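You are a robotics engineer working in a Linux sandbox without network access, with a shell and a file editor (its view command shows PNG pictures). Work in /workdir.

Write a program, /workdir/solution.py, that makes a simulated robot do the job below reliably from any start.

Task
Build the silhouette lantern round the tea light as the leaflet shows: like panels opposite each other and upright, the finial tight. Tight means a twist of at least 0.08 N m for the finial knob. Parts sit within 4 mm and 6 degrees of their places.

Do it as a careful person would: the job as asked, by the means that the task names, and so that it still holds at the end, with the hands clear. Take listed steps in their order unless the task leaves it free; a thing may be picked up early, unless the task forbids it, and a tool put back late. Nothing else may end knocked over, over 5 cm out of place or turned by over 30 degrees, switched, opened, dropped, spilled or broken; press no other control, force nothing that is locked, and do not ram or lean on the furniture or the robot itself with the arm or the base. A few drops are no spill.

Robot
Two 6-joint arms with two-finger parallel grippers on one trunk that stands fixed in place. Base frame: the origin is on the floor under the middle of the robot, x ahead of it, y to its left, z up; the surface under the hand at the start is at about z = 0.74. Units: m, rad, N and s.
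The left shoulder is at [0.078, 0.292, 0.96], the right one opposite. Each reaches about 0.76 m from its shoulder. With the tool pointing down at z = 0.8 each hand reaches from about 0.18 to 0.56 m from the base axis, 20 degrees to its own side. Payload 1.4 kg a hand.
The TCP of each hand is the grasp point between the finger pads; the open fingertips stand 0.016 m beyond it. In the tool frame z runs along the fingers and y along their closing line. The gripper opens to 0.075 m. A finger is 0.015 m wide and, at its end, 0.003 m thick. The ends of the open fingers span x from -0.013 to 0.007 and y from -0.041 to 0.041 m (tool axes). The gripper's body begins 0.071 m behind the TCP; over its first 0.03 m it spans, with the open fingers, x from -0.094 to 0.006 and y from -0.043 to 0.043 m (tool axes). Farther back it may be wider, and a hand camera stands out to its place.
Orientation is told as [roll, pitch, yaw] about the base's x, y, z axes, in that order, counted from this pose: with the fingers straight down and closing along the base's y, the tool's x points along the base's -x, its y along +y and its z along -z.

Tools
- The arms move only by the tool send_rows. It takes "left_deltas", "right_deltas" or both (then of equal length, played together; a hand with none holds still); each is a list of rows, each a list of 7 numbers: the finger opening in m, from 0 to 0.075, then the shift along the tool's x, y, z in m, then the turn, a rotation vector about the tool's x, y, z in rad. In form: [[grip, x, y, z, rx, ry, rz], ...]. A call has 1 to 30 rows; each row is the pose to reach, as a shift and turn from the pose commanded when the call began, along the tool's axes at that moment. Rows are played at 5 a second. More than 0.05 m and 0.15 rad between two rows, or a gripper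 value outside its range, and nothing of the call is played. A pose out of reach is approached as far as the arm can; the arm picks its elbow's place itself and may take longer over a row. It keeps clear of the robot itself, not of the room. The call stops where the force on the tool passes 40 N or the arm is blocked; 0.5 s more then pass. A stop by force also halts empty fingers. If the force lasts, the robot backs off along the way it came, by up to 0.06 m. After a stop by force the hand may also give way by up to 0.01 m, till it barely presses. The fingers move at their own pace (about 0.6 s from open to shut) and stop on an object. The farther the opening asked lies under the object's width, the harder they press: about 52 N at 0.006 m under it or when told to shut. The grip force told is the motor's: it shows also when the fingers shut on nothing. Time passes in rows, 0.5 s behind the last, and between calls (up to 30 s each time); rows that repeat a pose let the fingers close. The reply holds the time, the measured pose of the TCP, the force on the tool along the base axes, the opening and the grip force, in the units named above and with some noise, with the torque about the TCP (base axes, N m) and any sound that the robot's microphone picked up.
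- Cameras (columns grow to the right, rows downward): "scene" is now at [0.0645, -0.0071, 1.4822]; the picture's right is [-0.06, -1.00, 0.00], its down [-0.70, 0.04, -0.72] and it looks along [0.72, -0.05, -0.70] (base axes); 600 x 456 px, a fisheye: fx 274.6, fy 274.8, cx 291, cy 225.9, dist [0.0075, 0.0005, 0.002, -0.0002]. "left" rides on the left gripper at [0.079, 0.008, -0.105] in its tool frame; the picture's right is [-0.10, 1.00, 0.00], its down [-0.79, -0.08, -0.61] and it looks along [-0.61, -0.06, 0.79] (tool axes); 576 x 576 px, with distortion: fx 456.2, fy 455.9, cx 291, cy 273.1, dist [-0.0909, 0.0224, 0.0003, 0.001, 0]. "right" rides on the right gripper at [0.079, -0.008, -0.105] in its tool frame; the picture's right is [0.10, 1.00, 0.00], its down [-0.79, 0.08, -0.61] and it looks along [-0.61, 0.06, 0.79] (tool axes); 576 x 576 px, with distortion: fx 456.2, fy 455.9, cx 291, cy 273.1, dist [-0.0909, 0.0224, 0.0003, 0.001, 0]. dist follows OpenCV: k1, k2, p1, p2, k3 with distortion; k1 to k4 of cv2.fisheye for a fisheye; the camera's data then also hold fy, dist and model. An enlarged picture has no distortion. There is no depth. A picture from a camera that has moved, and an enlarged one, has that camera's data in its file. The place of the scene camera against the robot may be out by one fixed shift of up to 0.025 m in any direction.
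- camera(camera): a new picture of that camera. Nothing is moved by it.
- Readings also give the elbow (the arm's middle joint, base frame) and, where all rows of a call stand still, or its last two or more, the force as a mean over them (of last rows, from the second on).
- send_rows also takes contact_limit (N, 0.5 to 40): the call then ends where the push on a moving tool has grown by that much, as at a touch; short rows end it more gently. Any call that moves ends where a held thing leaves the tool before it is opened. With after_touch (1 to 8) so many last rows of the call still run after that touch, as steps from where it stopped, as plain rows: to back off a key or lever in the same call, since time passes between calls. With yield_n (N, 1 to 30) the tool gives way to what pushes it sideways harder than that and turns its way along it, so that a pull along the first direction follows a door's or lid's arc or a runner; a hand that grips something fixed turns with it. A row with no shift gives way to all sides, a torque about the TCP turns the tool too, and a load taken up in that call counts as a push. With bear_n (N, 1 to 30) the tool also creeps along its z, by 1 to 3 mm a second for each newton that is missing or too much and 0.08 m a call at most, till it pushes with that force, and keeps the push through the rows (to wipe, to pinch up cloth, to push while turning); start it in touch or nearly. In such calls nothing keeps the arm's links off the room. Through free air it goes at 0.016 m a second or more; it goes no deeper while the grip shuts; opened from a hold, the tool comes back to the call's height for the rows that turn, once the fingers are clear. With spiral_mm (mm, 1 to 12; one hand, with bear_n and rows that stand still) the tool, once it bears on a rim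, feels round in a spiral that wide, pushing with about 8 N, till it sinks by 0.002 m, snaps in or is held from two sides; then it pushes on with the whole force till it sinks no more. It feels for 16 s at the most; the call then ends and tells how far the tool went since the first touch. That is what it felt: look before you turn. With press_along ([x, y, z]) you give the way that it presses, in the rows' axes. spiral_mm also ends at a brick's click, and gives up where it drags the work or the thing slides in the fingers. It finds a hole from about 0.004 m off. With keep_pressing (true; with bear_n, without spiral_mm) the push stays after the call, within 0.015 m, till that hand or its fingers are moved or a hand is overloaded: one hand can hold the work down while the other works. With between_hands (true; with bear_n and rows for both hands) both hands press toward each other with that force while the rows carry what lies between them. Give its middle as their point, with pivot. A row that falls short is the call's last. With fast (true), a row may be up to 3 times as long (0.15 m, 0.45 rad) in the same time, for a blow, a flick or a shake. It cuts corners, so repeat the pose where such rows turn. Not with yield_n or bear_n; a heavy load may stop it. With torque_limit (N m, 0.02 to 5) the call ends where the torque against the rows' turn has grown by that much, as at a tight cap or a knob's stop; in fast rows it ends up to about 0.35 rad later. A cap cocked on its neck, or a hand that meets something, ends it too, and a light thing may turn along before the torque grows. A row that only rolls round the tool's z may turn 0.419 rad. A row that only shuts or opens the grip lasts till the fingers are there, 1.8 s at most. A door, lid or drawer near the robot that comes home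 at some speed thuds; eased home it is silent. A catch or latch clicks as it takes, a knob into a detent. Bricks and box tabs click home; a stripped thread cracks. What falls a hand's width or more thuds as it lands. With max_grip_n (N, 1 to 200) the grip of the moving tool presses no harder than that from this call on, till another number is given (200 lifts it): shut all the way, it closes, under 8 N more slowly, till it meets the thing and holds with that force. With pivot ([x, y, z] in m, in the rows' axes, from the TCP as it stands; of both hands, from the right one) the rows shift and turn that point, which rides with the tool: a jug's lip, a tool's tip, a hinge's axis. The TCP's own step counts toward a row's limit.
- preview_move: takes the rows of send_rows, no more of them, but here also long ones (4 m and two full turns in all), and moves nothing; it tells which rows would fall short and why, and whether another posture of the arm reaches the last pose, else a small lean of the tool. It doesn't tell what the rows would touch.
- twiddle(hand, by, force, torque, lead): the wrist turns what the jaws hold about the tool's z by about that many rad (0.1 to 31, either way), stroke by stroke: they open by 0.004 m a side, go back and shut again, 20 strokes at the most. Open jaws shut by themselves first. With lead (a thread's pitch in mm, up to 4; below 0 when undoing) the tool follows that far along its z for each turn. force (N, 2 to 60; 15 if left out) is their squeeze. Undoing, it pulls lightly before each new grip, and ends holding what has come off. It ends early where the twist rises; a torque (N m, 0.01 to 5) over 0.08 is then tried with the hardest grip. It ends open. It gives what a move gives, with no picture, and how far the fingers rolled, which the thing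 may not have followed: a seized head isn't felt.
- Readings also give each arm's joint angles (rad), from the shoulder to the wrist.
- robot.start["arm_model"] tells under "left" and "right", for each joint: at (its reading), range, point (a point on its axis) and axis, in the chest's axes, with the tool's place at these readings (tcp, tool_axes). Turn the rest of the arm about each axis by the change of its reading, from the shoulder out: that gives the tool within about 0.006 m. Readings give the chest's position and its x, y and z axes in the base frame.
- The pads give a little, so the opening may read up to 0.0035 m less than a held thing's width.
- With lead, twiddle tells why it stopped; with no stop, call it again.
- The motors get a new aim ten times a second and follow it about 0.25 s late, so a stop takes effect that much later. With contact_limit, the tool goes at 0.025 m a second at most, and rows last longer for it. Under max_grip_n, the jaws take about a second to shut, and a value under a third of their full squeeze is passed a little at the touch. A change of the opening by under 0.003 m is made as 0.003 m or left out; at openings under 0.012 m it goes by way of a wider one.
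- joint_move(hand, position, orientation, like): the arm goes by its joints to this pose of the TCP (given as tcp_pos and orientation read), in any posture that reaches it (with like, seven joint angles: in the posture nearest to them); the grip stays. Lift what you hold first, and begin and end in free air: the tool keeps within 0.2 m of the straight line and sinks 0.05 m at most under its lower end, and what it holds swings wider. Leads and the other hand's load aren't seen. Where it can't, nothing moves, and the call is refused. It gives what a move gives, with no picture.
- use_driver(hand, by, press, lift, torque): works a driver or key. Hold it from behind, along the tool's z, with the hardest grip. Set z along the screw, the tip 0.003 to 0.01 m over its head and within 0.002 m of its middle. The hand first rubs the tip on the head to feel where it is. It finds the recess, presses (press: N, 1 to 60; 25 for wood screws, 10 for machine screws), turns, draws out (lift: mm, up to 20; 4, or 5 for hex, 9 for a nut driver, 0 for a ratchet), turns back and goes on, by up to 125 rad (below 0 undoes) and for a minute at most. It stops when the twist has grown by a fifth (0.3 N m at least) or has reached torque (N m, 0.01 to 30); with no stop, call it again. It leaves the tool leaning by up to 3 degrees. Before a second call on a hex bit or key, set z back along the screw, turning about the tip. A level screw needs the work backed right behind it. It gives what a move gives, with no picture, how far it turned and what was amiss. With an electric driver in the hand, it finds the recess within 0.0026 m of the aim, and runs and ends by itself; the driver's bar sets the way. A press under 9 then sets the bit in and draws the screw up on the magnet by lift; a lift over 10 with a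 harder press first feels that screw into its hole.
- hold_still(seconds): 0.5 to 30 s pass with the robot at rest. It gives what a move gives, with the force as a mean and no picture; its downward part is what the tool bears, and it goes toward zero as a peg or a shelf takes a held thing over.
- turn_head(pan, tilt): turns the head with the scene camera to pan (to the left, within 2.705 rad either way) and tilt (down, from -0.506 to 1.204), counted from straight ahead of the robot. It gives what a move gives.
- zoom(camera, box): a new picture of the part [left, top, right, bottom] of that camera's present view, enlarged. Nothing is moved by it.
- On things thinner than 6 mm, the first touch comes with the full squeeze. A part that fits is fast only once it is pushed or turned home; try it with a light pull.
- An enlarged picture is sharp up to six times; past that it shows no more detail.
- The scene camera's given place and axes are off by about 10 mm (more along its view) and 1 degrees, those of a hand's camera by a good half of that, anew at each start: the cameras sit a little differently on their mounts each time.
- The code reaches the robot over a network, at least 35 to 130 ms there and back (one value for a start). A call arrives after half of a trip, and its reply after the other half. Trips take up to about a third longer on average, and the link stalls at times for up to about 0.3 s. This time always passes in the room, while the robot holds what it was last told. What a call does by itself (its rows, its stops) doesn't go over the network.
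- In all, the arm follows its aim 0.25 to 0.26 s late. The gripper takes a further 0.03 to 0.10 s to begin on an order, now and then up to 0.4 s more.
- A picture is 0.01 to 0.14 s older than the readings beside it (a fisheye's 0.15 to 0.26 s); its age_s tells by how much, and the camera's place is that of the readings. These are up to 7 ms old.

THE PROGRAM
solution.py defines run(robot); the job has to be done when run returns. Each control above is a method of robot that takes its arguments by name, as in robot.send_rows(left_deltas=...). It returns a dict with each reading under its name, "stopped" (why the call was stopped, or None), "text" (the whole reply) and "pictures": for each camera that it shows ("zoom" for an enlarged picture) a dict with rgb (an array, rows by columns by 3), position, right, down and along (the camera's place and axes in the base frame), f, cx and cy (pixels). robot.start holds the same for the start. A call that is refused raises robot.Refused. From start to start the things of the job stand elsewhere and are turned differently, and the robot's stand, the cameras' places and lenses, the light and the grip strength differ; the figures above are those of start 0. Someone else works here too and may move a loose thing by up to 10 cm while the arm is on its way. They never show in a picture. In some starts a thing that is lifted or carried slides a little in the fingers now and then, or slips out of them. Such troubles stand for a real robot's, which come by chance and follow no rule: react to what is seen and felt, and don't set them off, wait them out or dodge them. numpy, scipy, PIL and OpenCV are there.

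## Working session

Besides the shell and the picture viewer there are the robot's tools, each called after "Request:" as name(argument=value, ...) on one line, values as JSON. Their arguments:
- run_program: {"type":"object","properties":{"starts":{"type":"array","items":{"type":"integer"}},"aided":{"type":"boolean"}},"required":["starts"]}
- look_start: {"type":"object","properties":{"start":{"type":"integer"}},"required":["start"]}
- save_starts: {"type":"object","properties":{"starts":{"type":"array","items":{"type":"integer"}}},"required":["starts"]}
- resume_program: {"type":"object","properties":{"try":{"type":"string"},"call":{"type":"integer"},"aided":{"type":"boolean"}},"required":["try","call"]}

Start 0 reads:
time: 0.0
left_tcp_pos: [0.2835, 0.1775, 1.0305]
left_orientation: [-0.007, -0.002, -0.011]
left_wrist_force: [-0.3, 0.0, -1.3]
left_moment: [-0.01, 0.02, 0.0]
left_gripper_width: 0.075
left_grasp_force: 0.1
left_joint angles: [0.428, 0.098, 0.0, 1.522, 1.518, 1.566, 0.417]
left_elbow: [0.1021, 0.281, 1.2229]
right_tcp_pos: [0.2935, -0.4128, 0.9677]
right_orientation: [-0.003, 0.019, -0.011]
right_wrist_force: [-0.8, 0.1, 0.2]
right_moment: [0.0, 0.0, 0.01]
right_gripper_width: 0.075
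right_grasp_force: 0.0
right_joint angles: [-0.382, 0.12, 0.0, 1.749, 1.288, 1.58, -0.372]
right_elbow: [0.1081, -0.3192, 1.2221]
chest position: [-0.0002, 0.0001, 0.9601]
chest axes: [[1.0, 0.0, 0.0], [0.0, 1.0, 0.0], [0.0, 0.0, 1.0]]
head pan, tilt: [-0.065, 0.771]
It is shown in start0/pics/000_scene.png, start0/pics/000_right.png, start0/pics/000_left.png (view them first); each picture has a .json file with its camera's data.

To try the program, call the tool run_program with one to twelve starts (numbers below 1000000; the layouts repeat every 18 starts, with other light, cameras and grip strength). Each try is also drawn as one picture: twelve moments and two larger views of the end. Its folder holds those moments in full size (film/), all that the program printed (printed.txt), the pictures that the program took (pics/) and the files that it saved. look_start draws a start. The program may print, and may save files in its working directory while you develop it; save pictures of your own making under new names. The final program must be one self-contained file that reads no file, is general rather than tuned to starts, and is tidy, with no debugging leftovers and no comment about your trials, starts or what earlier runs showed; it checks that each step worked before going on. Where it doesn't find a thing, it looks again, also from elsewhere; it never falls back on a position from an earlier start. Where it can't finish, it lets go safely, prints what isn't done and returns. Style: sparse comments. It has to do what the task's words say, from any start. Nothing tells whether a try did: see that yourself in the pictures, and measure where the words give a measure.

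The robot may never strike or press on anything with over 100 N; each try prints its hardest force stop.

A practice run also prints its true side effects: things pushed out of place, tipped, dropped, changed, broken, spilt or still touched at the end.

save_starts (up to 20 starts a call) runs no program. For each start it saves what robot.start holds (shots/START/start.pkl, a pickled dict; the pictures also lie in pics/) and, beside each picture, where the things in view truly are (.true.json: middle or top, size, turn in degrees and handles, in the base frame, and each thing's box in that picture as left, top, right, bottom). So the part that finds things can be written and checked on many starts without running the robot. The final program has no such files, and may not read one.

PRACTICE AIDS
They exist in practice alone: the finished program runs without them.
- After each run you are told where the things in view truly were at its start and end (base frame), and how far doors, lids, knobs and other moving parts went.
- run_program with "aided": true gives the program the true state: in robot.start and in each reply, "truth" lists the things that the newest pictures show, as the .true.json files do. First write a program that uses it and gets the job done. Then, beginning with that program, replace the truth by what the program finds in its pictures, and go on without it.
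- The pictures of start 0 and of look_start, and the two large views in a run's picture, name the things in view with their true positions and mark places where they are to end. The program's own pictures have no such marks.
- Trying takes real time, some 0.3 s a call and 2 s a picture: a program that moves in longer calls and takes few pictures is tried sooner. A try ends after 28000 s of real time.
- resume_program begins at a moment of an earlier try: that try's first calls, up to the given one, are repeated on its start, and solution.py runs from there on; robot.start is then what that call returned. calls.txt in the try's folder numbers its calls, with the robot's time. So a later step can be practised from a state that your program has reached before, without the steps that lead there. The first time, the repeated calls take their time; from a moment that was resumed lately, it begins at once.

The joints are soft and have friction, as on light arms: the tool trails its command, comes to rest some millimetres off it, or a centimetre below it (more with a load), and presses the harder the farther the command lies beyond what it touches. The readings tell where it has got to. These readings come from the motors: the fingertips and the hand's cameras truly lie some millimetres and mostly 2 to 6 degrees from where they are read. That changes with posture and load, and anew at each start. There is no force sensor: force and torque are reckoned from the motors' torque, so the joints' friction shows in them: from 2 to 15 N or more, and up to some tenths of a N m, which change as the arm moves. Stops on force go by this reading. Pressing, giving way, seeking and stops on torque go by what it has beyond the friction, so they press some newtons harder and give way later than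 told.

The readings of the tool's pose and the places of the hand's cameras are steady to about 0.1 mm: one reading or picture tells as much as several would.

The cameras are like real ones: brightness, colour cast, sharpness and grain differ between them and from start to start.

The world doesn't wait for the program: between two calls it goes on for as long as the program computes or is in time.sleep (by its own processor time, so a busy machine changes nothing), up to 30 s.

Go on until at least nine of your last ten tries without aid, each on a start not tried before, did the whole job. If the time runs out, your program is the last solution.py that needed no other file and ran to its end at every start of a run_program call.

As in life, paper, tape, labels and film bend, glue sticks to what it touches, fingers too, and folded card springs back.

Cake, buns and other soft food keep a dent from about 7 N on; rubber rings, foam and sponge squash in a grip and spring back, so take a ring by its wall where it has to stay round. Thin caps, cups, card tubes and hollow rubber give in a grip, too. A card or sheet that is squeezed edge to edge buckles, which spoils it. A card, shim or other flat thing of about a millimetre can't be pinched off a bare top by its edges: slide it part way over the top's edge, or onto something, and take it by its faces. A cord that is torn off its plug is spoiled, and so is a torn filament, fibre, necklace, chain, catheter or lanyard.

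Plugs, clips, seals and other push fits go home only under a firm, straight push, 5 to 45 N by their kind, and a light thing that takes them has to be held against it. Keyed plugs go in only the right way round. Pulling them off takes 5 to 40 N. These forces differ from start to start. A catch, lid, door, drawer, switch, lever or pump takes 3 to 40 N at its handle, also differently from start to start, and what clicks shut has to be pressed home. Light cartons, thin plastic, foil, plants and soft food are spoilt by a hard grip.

```bash
cd /workdir; ls -laR . | head -50; for f in start0/pics/*.json; do echo $f; cat $f; echo; done; nproc; free -g; python3 -V; pip list 2>/dev/null
```

```text
.:
total 16
drwxr-xr-x  4 agent agent 4096 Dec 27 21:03 .
drwxr-xr-x 22 root  root  4096 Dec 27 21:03 ..
drwxr-xr-x  2 agent agent 4096 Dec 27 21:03 pics
drwxr-xr-x  3 agent agent 4096 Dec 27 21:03 start0

./pics:
total 8
drwxr-xr-x 2 agent agent 4096 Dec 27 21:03 .
drwxr-xr-x 4 agent agent 4096 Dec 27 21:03 ..

./start0:
total 12
drwxr-xr-x 3 agent agent 4096 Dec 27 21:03 .
drwxr-xr-x 4 agent agent 4096 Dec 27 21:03 ..
drwxr-xr-x 2 agent agent 4096 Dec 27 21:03 pics

./start0/pics:
total 1220
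drwxr-xr-x 2 agent agent   4096 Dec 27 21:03 .
drwxr-xr-x 3 agent agent   4096 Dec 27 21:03 ..
-rw-r--r-- 1 agent agent    276 Jan  1  1970 000_left.json
-rw-r--r-- 1 agent agent 352426 Jan  1  1970 000_left.png
-rw-r--r-- 1 agent agent    273 Jan  1  1970 000_right.json
-rw-r--r-- 1 agent agent 450853 Jan  1  1970 000_right.png
-rw-r--r-- 1 agent agent    274 Jan  1  1970 000_scene.json
-rw-r--r-- 1 agent agent 413780 Jan  1  1970 000_scene.png
start0/pics/000_left.json
{"position": [0.2034, 0.1875, 1.1357], "right": [0.1094, 0.994, -0.0059], "down": [0.7852, -0.0827, 0.6137], "along": [0.6095, -0.0718, -0.7895], "f": 456.2, "cx": 291.0, "cy": 273.1, "fy": 455.9, "dist": [-0.0909, 0.0224, 0.0003, 0.001, 0], "model": "radial", "age_s": 0.088}
start0/pics/000_right.json
{"position": [0.2161, -0.4196, 1.0736], "right": [-0.085, 0.9964, -0.001], "down": [0.7989, 0.0688, 0.5975], "along": [0.5954, 0.05, -0.8019], "f": 456.2, "cx": 291.0, "cy": 273.1, "fy": 455.9, "dist": [-0.0909, 0.0224, 0.0003, 0.001, 0], "model": "radial", "age_s": 0.096}
start0/pics/000_scene.json
{"position": [0.0645, -0.0071, 1.4822], "right": [-0.0646, -0.9979, 0.0], "down": [-0.6958, 0.045, -0.7168], "along": [0.7153, -0.0463, -0.6973], "f": 274.6, "cx": 291.0, "cy": 225.9, "fy": 274.8, "dist": [0.0075, 0.0005, 0.002, -0.0002], "model": "fisheye", "age_s": 0.243}
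2
               total        used        free      shared  buff/cache   available
Mem:               3           0           3           0           0           3
Swap:              0           0           0
Python 3.13.15
```

View /workdir/start0/pics/000_scene.png

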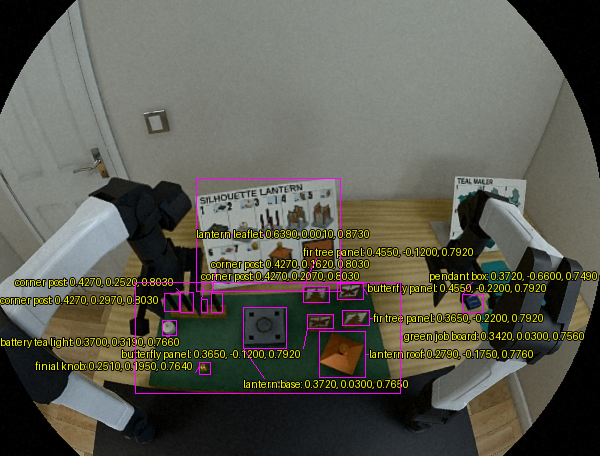

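View /workdir/start0/pics/000_right.png

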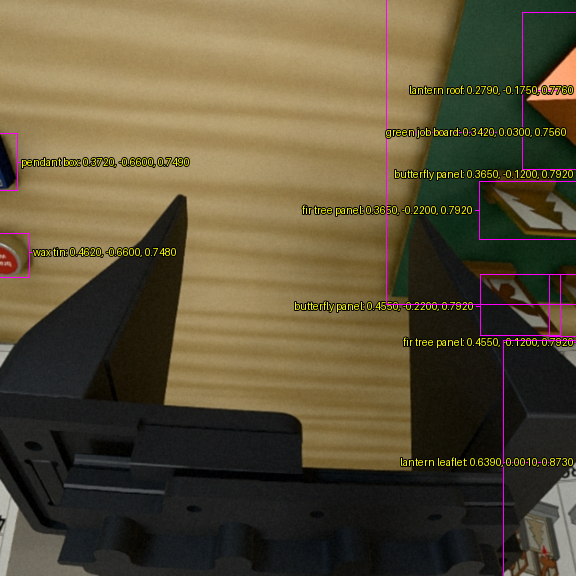

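View /workdir/start0/pics/000_left.png

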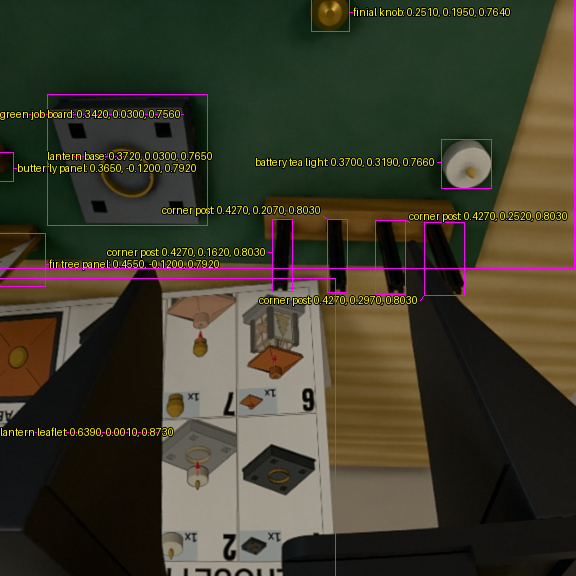

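Request:
save_starts(starts=[0,1,2,3,4,5,6,7,8,9,10,11,12,13,14,15,16,17])

```text
shots/0: start.pkl, pics/000_scene.true.json, pics/000_right.true.json, pics/000_left.true.json
shots/1: start.pkl, pics/000_scene.true.json, pics/000_right.true.json, pics/000_left.true.json
shots/2: start.pkl, pics/000_scene.true.json, pics/000_right.true.json, pics/000_left.true.json
shots/3: start.pkl, pics/000_scene.true.json, pics/000_right.true.json, pics/000_left.true.json
shots/4: start.pkl, pics/000_scene.true.json, pics/000_right.true.json, pics/000_left.true.json
shots/5: start.pkl, pics/000_scene.true.json, pics/000_right.true.json, pics/000_left.true.json
shots/6: start.pkl, pics/000_scene.true.json, pics/000_right.true.json, pics/000_left.true.json
shots/7: start.pkl, pics/000_scene.true.json, pics/000_right.true.json, pics/000_left.true.json
shots/8: start.pkl, pics/000_scene.true.json, pics/000_right.true.json, pics/000_left.true.json
shots/9: start.pkl, pics/000_scene.true.json, pics/000_right.true.json, pics/000_left.true.json
shots/10: start.pkl, pics/000_scene.true.json, pics/000_right.true.json, pics/000_left.true.json
shots/11: start.pkl, pics/000_scene.true.json, pics/000_right.true.json, pics/000_left.true.json
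shots/12: start.pkl, pics/000_scene.true.json, pics/000_right.true.json, pics/000_left.true.json
shots/13: start.pkl, pics/000_scene.true.json, pics/000_right.true.json, pics/000_left.true.json
shots/14: start.pkl, pics/000_scene.true.json, pics/000_right.true.json, pics/000_left.true.json
shots/15: start.pkl, pics/000_scene.true.json, pics/000_right.true.json, pics/000_left.true.json
shots/16: start.pkl, pics/000_scene.true.json, pics/000_right.true.json, pics/000_left.true.json
shots/17: start.pkl, pics/000_scene.true.json, pics/000_right.true.json, pics/000_left.true.json
```

```bash
cd /workdir; cat > solution.py <<'E'
import numpy as np
def run(robot):
    print({k:(v if k!='pictures' else None) for k,v in robot.start.items()})
    for box in ([190,170,350,300],[195,180,275,240],[265,175,345,235],[195,230,275,295],[265,225,345,290],[235,300,295,355],[295,275,375,335],[155,280,235,340],[310,325,375,385],[190,355,220,385]):
        r=robot.zoom(camera='scene',box=box)
    print(r)
E
```

```text
(no output)
```

Request:
run_program(starts=[0], aided=true)

```text
start 0: the program ran to its end; ended at 1 s after 10 calls; force stops 0; side effects: none; picture: runs/002_start0/film.png
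truly, at the start (base frame, m): battery tea light middle [0.37, 0.319, 0.766], turned 70.0 degrees; corner post middle [0.427, 0.297, 0.803], turned -90.0 degrees; corner post middle [0.427, 0.252, 0.803], turned -90.0 degrees; corner post middle [0.427, 0.207, 0.803], turned -90.0 degrees; corner post middle [0.427, 0.162, 0.803], turned -90.0 degrees; fir tree panel middle [0.455, -0.12, 0.792], turned -90.0 degrees; butterfly panel middle [0.455, -0.22, 0.792], turned -90.0 degrees; fir tree panel middle [0.365, -0.22, 0.792], turned -90.0 degrees; butterfly panel middle [0.365, -0.12, 0.792], turned -90.0 degrees; lantern roof middle [0.279, -0.175, 0.776], turned 60.0 degrees; finial knob middle [0.251, 0.195, 0.764], turned 125.0 degrees; lantern base middle [0.372, 0.03, 0.765], turned -90.0 degrees; green job board middle [0.342, 0.03, 0.756], turned -90.0 degrees; pendant box middle [0.372, -0.66, 0.749], turned -86.0 degrees; wax tin middle [0.462, -0.66, 0.748], turned -90.0 degrees; lantern leaflet middle [0.639, 0.001, 0.873], turned -82.0 degrees
truly, at the end (base frame, m): battery tea light middle [0.37, 0.319, 0.766], turned 70.0 degrees; corner post middle [0.427, 0.297, 0.803], turned -90.0 degrees; corner post middle [0.427, 0.252, 0.803], turned -90.0 degrees; corner post middle [0.427, 0.207, 0.803], turned -90.0 degrees; corner post middle [0.427, 0.162, 0.803], turned -90.0 degrees; fir tree panel middle [0.455, -0.12, 0.792], turned -90.0 degrees; butterfly panel middle [0.455, -0.22, 0.792], turned -90.0 degrees; fir tree panel middle [0.365, -0.22, 0.792], turned -90.0 degrees; butterfly panel middle [0.365, -0.12, 0.792], turned -90.0 degrees; lantern roof middle [0.279, -0.175, 0.776], turned 60.0 degrees; finial knob middle [0.251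, 0.195, 0.764], turned 125.0 degrees; lantern base middle [0.372, 0.03, 0.765], turned -90.0 degrees; green job board middle [0.342, 0.03, 0.756], turned -90.0 degrees; pendant box middle [0.372, -0.66, 0.749], turned -86.0 degrees; wax tin middle [0.462, -0.66, 0.748], turned -90.0 degrees; lantern leaflet middle [0.639, 0.001, 0.873], turned -82.0 degrees
 {'name': 'fir tree panel', 'centre': [0.365, -0.22, 0.792], 'size': [0.065, 0.002, 0.086], 'yaw': -90.0, 'tilt': 3, 'foot_top_z': [0.749, 0.835]}, {'name': 'butterfly panel', 'centre': [0.365, -0.12, 0.792], 'size': [0.065, 0.002, 0.086], 'yaw': -90.0, 'tilt': 3, 'foot_top_z': [0.749, 0.835]}, {'name': 'lantern roof', 'centre': [0.279, -0.175, 0.776], 'size': [0.096, 0.096, 0.055], 'yaw': 60.0, 'tilt': 0, 'foot_top_z': [0.749, 0.804]}, {'name': 'finial knob', 'centre': [0.251, 0.195, 0.764], 'size': [0.026, 0.026, 0.031], 'yaw': 125.0, 'tilt': 0, 'foot_top_z': [0.749, 0.78]}, {'name': 'lantern base', 'centre': [0.372, 0.03, 0.765], 'size': [0.112, 0.112, 0.032], 'yaw': -90.0, 'tilt': 0, 'foot_top_z': [0.749, 0.781]}, {'name': 'green job board', 'centre': [0.342, 0.03, 0.756], 'size': [0.66, 0.3, 0.033], 'yaw': -90.0, 'tilt': 0, 'foot_top_z': [0.74, 0.773]}, {'name': 'pendant box', 'centre': [0.372, -0.66, 0.749], 'size': [0.056, 0.04, 0.018], 'yaw': -86.0, 'tilt': 0, 'foot_top_z': [0.74, 0.758]}, {'name': 'wax tin', 'centre': [0.462, -0.66, 0.748], 'size': [0.038, 0.038, 0.017], 'yaw': -90.0, 'tilt': 0, 'foot_top_z': [0.74, 0.757]}, {'name': 'lantern leaflet', 'centre': [0.639, 0.001, 0.873], 'size': [0.42, 0.193, 0.265], 'yaw': -82.0, 'tilt': 0, 'foot_top_z': [0.74, 1.005]}], 'pictures': {'zoom': {'position': array([ 0.0645, -0.0071,  1.4822]), 'right': array([-0.0646, -0.9979,  0.    ]), 'down': array([-0.6958,  0.045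 , -0.7168]), 'along': array([ 0.7153, -0.0463, -0.6973]), 'f': 2238.3, 'cx': 1108.0, 'cy': -1050.4, 'age_s': 0.254, 'rgb': array([[[29, 55, 35],
        [30, 55, 36],
        [32, 60, 40],
        ...,
        [31, 59, 42],
        [29, 56, 38],
        [29, 57, 40]],

       [[30, 54, 37],
        [31, 55, 37],
        [33, 58, 39],
        ...,
        [31, 58, 42],
        [28, 55, 38],
        [31, 59, 40]],

       [[31, 56, 40],
        [31, 56, 38],
        [31, 56, 37],
        ...,
        [33, 60, 44],
        [33, 58, 42],
        [34, 63, 45]],

       ...,

       [[ 4,  6,  3],
        [ 8,  8,  3],
        [10,  9,  6],
        ...,
        [14, 15, 17],
        [11, 12, 13],
        [13, 15, 16]],

       [[ 5,  7,  5],
        [ 6,  7,  5],
        [ 8,  8,  6],
        ...,
        [15, 15, 15],
        [13, 14, 16],
        [16, 17, 20]],

       [[ 4,  7,  1],
        [ 7, 10,  6],
        [ 7,  9,  4],
        ...,
        [16, 18, 17],
        [13, 15, 16],
        [15, 16, 18]]], shape=(600, 600, 3), dtype=uint8)}}}
```

```bash
cd /workdir; ls -R runs | head -60; cat runs/002_start0/printed.txt | head -c 7000; echo; cat runs/002_start0/calls.txt; cat shots/0/pics/000_scene.true.json
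```

```text
runs:
002_start0

runs/002_start0:
calls.txt
film
film.png
pics
printed.txt
solution.py

runs/002_start0/film:
00_0s.png
01_0s.png
02_0s.png
03_0s.png
04_0s.png
05_0s.png
06_1s.png
07_1s.png
08_1s.png
09_1s.png
10_1s.png
11_1s.png

runs/002_start0/pics:
000_left.json
000_left.png
000_right.json
000_right.png
000_scene.json
000_scene.png
001_zoom.json
001_zoom.png
002_zoom.json
002_zoom.png
003_zoom.json
003_zoom.png
004_zoom.json
004_zoom.png
005_zoom.json
005_zoom.png
006_zoom.json
006_zoom.png
007_zoom.json
007_zoom.png
008_zoom.json
008_zoom.png
009_zoom.json
009_zoom.png
010_zoom.json
010_zoom.png
{'stopped': None, 'text': 'time: 0.0\nleft_tcp_pos: [0.2835, 0.1775, 1.0305]\nleft_orientation: [-0.007, -0.002, -0.011]\nleft_wrist_force: [-0.3, 0.0, -1.3]\nleft_moment: [-0.01, 0.02, 0.0]\nleft_gripper_width: 0.075\nleft_grasp_force: 0.1\nleft_joint angles: [0.428, 0.098, 0.0, 1.522, 1.518, 1.566, 0.417]\nleft_elbow: [0.1021, 0.281, 1.2229]\nright_tcp_pos: [0.2935, -0.4128, 0.9677]\nright_orientation: [-0.003, 0.019, -0.011]\nright_wrist_force: [-0.8, 0.1, 0.2]\nright_moment: [0.0, 0.0, 0.01]\nright_gripper_width: 0.075\nright_grasp_force: 0.0\nright_joint angles: [-0.382, 0.12, 0.0, 1.749, 1.288, 1.58, -0.372]\nright_elbow: [0.1081, -0.3192, 1.2221]\nchest position: [-0.0002, 0.0001, 0.9601]\nchest axes: [[1.0, 0.0, 0.0], [0.0, 1.0, 0.0], [0.0, 0.0, 1.0]]\nhead pan, tilt: [-0.065, 0.771]', 'time': 0.0, 'left_tcp_pos': [0.2835, 0.1775, 1.0305], 'left_orientation': [-0.007, -0.002, -0.011], 'left_wrist_force': [-0.3, 0.0, -1.3], 'left_moment': [-0.01, 0.02, 0.0], 'left_gripper_width': 0.075, 'left_grasp_force': 0.1, 'left_joint angles': [0.428, 0.098, 0.0, 1.522, 1.518, 1.566, 0.417], 'left_elbow': [0.1021, 0.281, 1.2229], 'right_tcp_pos': [0.2935, -0.4128, 0.9677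], 'right_orientation': [-0.003, 0.019, -0.011], 'right_wrist_force': [-0.8, 0.1, 0.2], 'right_moment': [0.0, 0.0, 0.01], 'right_gripper_width': 0.075, 'right_grasp_force': 0.0, 'right_joint angles': [-0.382, 0.12, 0.0, 1.749, 1.288, 1.58, -0.372], 'right_elbow': [0.1081, -0.3192, 1.2221], 'chest position': [-0.0002, 0.0001, 0.9601], 'chest axes': [[1.0, 0.0, 0.0], [0.0, 1.0, 0.0], [0.0, 0.0, 1.0]], 'head pan, tilt': [-0.065, 0.771], 'truth': [{'name': 'battery tea light', 'centre': [0.37, 0.319, 0.766], 'size': [0.038, 0.038, 0.035], 'yaw': 70.0, 'tilt': 0, 'foot_top_z': [0.749, 0.784]}, {'name': 'corner post', 'centre': [0.427, 0.297, 0.803], 'size': [0.012, 0.012, 0.108], 'yaw': -90.0, 'tilt': 0, 'foot_top_z': [0.749, 0.857]}, {'name': 'corner post', 'centre': [0.427, 0.252, 0.803], 'size': [0.012, 0.012, 0.108], 'yaw': -90.0, 'tilt': 0, 'foot_top_z': [0.749, 0.857]}, {'name': 'corner post', 'centre': [0.427, 0.207, 0.803], 'size': [0.012, 0.012, 0.108], 'yaw': -90.0, 'tilt': 0, 'foot_top_z': [0.749, 0.857]}, {'name': 'corner post', 'centre': [0.427, 0.162, 0.803], 'size': [0.012, 0.012, 0.108], 'yaw': -90.0, 'tilt': 0, 'foot_top_z': [0.749, 0.857]}, {'name': 'fir tree panel', 'centre': [0.455, -0.12, 0.792], 'size': [0.065, 0.002, 0.086], 'yaw': -90.0, 'tilt': 3, 'foot_top_z': [0.749, 0.835]}, {'name': 'butterfly panel', 'centre': [0.455, -0.22, 0.792], 'size': [0.065, 0.002, 0.086], 'yaw': -90.0, 'tilt': 3, 'foot_top_z': [0.749, 0.835]}, {'name': 'fir tree panel', 'centre': [0.365, -0.22, 0.792], 'size': [0.065, 0.002, 0.086], 'yaw': -90.0, 'tilt': 3, 'foot_top_z': [0.749, 0.835]}, {'name': 'butterfly panel', 'centre': [0.365, -0.12, 0.792], 'size': [0.065, 0.002, 0.086], 'yaw': -90.0, 'tilt': 3, 'foot_top_z': [0.749, 0.835]}, {'name': 'lantern roof', 'centre': [0.279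, -0.175, 0.776], 'size': [0.096, 0.096, 0.055], 'yaw': 60.0, 'tilt': 0, 'foot_top_z': [0.749, 0.804]}, {'name': 'finial knob', 'centre': [0.251, 0.195, 0.764], 'size': [0.026, 0.026, 0.031], 'yaw': 125.0, 'tilt': 0, 'foot_top_z': [0.749, 0.78]}, {'name': 'lantern base', 'centre': [0.372, 0.03, 0.765], 'size': [0.112, 0.112, 0.032], 'yaw': -90.0, 'tilt': 0, 'foot_top_z': [0.749, 0.781]}, {'name': 'green job board', 'centre': [0.342, 0.03, 0.756], 'size': [0.66, 0.3, 0.033], 'yaw': -90.0, 'tilt': 0, 'foot_top_z': [0.74, 0.773]}, {'name': 'pendant box', 'centre': [0.372, -0.66, 0.749], 'size': [0.056, 0.04, 0.018], 'yaw': -86.0, 'tilt': 0, 'foot_top_z': [0.74, 0.758]}, {'name': 'wax tin', 'centre': [0.462, -0.66, 0.748], 'size': [0.038, 0.038, 0.017], 'yaw': -90.0, 'tilt': 0, 'foot_top_z': [0.74, 0.757]}, {'name': 'lantern leaflet', 'centre': [0.639, 0.001, 0.873], 'size': [0.42, 0.193, 0.265], 'yaw': -82.0, 'tilt': 0, 'foot_top_z': [0.74, 1.005]}], 'pictures': None, 'arm_model': {'left': {'at': [0.4283, 0.09791, 0.0, 1.52105, 1.51896, 1.56556, 0.41783], 'range': [[-2.58309, 3.01942], [-1.53589, 2.05949], [0.0, 0.0], [0.03491, 3.05433], [-1.53589, 1.53589], [0.03491, 3.10669], [-2.05949, 2.05949]], 'point': [[0.06, 0.3, -0.0409], [0.0782, 0.2917, 0.0], [0.0782, 0.2917, 0.0], [0.1017, 0.281, 0.2627], [0.3269, 0.1781, 0.3109], [0.3631, 0.1616, 0.237], [0.3272, 0.1778, 0.2016]], 'axis': [[0.0, 0.0, -1.0], [0.4153, 0.9097, 0.0], [0.0, 0.0, 0.0], [0.4153, 0.9097, 0.0], [0.4153, 0.9097, 0.0], [0.9097, -0.4153, 0.0036], [-0.0011, 0.0063, 1.0]], 'slides': [False, False, False, False, False, False, False], 'tcp': [0.2834, 0.1775, 0.0705], 'tool_axes': [[-0.9999, 0.0104, -0.0012], [0.0104, 0.9999, -0.0063], [0.0011, -0.0063, -1.0]]}, 'right': {'at': [-0.38223, 0.1206, 0.0, 1.74952,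 1.28788, 1.57987, -0.37141], 'range': [[-2.58309, 3.01942], [-1.53589, 2.05949], [0.0, 0.0], [0.03491, 3.05433], [-1.53589, 1.53589], [0.03491, 3.10669], [-2.05949, 2.05949]], 'point': [[0.06, -0.3, -0.0409], [0.0786, -0.3074, 0.0], [0.0786, -0.3074, 0.0], [0.108, -0.3193, 0.2621], [0.3417, -0.4132, 0.2472], [0.3772, -0.4275, 0.1726], [0.3399, -0.4128, 0.1379]], 'axis': [[0.0, 0.0, 1.0], [0.3729, 0.9279, 0.0], [0.0, 0.0, 0.0], [0.3729, 0.9279, 0.0], [0.3729, 0.9279, 0.0], [-0.9277, 0.3729, 0.0163], [-0.0185, -0.0024, -0.9998]], 'slides': [False, False, False, False, False, False, False], 'tcp': [0.2935, -0.4127, 0.0078], 'tool_axes': [[-0.9998, 0.0108, 0.0185], [0.0107, 0.9999, -0.0026], [-0.0185, -0.0024, -0.9998]]}}}
{'stopped': None, 'text': '8.15 times; it has an f, cx and cy of its own', '8.15 times; it has an f, cx and cy of its own': '', 'truth': [{'name': 'battery tea light', 'centre': [0.37, 0.319, 0.766], 'size': [0.038, 0.038, 0.035], 'yaw': 70.0, 'tilt': 0, 'foot_top_z': [0.749, 0.784]}, {'name': 'corner post', 'centre': [0.427, 0.297, 0.803], 'size': [0.012, 0.012, 0.108], 'yaw': -90.0, 'tilt': 0, 'foot_top_z': [0.749, 0.857]}, {'name': 'corner post', 'centre': [0.427, 0.252, 0.803], 'size': [0.012, 0.012, 0.108], 'yaw': -90.0, 'tilt': 0, 'foot_top_z': [0.749, 0.857]}, {'name': 'corner post', 'centre': [0.427, 0.207, 0.803], 'size': [0.012, 0.012, 0.108], 'yaw': -90.0, 'tilt': 0, 'foot_top_z': [0.749, 0.857]}, {'name': 'corner post', 'centre': [0.427, 0.162, 0.803], 'size': [0.012, 0.012, 0.108], 'yaw': -90.0, 'tilt': 0, 'foot_top_z': [0.749, 0.857]}, {'name': 'fir tree panel', 'centre': [0.455, -0.12, 0.792], 'size': [0.065, 0.002, 0.086], 'yaw': -90.0, 'tilt': 3, 'foot_top_z': [0.749, 0.835]}, {'name': 'butterfly panel', 'centre': [0.455, -0.22, 0.792], 'size':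 [0.065, 0.002, 0.086], 'yaw': -90.0, 'tilt': 3, 'foot_top_z': [0.749, 0.835]}, {'name': 'fir tree panel', 'centre': [0.365, -0.22, 0.792], 'size': [0.065, 0.002, 0.086], 'yaw': -90.0, 'tilt': 3, 'foot_top_z': [0.749, 0.835]}, {'name': 'butterfly panel', 'centre': [0.365, -0.12, 0.792], 'size': [0.065, 0.002, 0.086], 'yaw': -90.0, 'tilt': 3, 'foot_top_z': [0.749, 0.835]}, {'name': 'lantern roof', 'centr
1 0.1 s zoom
2 0.1 s zoom
3 0.2 s zoom
4 0.2 s zoom
5 0.3 s zoom
6 0.3 s zoom
7 0.4 s zoom
8 0.5 s zoom
9 0.5 s zoom
10 0.6 s zoom
{"time_s": 0.0, "things": [{"name": "battery tea light", "centre": [0.37, 0.319, 0.766], "size": [0.038, 0.038, 0.035], "yaw": 70.0, "tilt": 0, "foot_top_z": [0.749, 0.784], "box": [162, 320, 176, 335]}, {"name": "corner post", "centre": [0.427, 0.297, 0.803], "size": [0.012, 0.012, 0.108], "yaw": -90.0, "tilt": 0, "foot_top_z": [0.749, 0.857], "box": [164, 293, 179, 311]}, {"name": "corner post", "centre": [0.427, 0.252, 0.803], "size": [0.012, 0.012, 0.108], "yaw": -90.0, "tilt": 0, "foot_top_z": [0.749, 0.857], "box": [180, 292, 193, 312]}, {"name": "corner post", "centre": [0.427, 0.207, 0.803], "size": [0.012, 0.012, 0.108], "yaw": -90.0, "tilt": 0, "foot_top_z": [0.749, 0.857], "box": [201, 299, 207, 312]}, {"name": "corner post", "centre": [0.427, 0.162, 0.803], "size": [0.012, 0.012, 0.108], "yaw": -90.0, "tilt": 0, "foot_top_z": [0.749, 0.857], "box": [211, 293, 222, 312]}, {"name": "fir tree panel", "centre": [0.455, -0.12, 0.792], "size": [0.065, 0.002, 0.086], "yaw": -90.0, "tilt": 3, "foot_top_z": [0.749, 0.835], "box": [303, 286, 329, 302]}, {"name": "butterfly panel", "centre": [0.455, -0.22, 0.792], "size": [0.065, 0.002, 0.086], "yaw": -90.0, "tilt": 3, "foot_top_z": [0.749, 0.835], "box": [337, 283, 363, 299]}, {"name": "fir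 tree panel", "centre": [0.365, -0.22, 0.792], "size": [0.065, 0.002, 0.086], "yaw": -90.0, "tilt": 3, "foot_top_z": [0.749, 0.835], "box": [342, 310, 369, 325]}, {"name": "butterfly panel", "centre": [0.365, -0.12, 0.792], "size": [0.065, 0.002, 0.086], "yaw": -90.0, "tilt": 3, "foot_top_z": [0.749, 0.835], "box": [307, 314, 333, 328]}, {"name": "lantern roof", "centre": [0.279, -0.175, 0.776], "size": [0.096, 0.096, 0.055], "yaw": 60.0, "tilt": 0, "foot_top_z": [0.749, 0.804], "box": [319, 331, 365, 377]}, {"name": "finial knob", "centre": [0.251, 0.195, 0.764], "size": [0.026, 0.026, 0.031], "yaw": 125.0, "tilt": 0, "foot_top_z": [0.749, 0.78], "box": [199, 362, 210, 374]}, {"name": "lantern base", "centre": [0.372, 0.03, 0.765], "size": [0.112, 0.112, 0.032], "yaw": -90.0, "tilt": 0, "foot_top_z": [0.749, 0.781], "box": [243, 307, 286, 348]}, {"name": "green job board", "centre": [0.342, 0.03, 0.756], "size": [0.66, 0.3, 0.033], "yaw": -90.0, "tilt": 0, "foot_top_z": [0.74, 0.773], "box": [135, 282, 400, 393]}, {"name": "pendant box", "centre": [0.372, -0.66, 0.749], "size": [0.056, 0.04, 0.018], "yaw": -86.0, "tilt": 0, "foot_top_z": [0.74, 0.758], "box": [462, 294, 483, 312]}, {"name": "wax tin", "centre": [0.462, -0.66, 0.748], "size": [0.038, 0.038, 0.017], "yaw": -90.0, "tilt": 0, "foot_top_z": [0.74, 0.757]}, {"name": "lantern leaflet", "centre": [0.639, 0.001, 0.873], "size": [0.42, 0.193, 0.265], "yaw": -82.0, "tilt": 0, "foot_top_z": [0.74, 1.005], "box": [196, 178, 340, 291]}]}
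```

View /workdir/runs/002_start0/pics/001_zoom.png

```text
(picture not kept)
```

View /workdir/runs/002_start0/film.png

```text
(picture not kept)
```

```bash
cd /workdir; cat > mont.py <<'E'
import sys
from PIL import Image
def mont(files,out,cols=3,size=None):
    ims=[Image.open(f).convert('RGB') if isinstance(f,str) else Image.fromarray(f) for f in files]
    if size: ims=[i.resize((size,int(i.height*size/i.width)),Image.LANCZOS) for i in ims]
    w=max(i.width for i in ims);h=max(i.height for i in ims)
    rows=(len(ims)+cols-1)//cols
    M=Image.new('RGB',(w*cols,h*rows))
    for k,i in enumerate(ims): M.paste(i,((k%cols)*w,(k//cols)*h))
    M.save(out)
if __name__=='__main__':
    mont(sys.argv[4:],sys.argv[1],int(sys.argv[2]),int(sys.argv[3]) or None)
E
python3 mont.py /tmp/a.png 2 0 runs/002_start0/pics/00[2-5]_zoom.png;python3 mont.py /tmp/b.png 3 0 runs/002_start0/pics/00[6-9]_zoom.png runs/002_start0/pics/010_zoom.png
```

```text
(no output)
```

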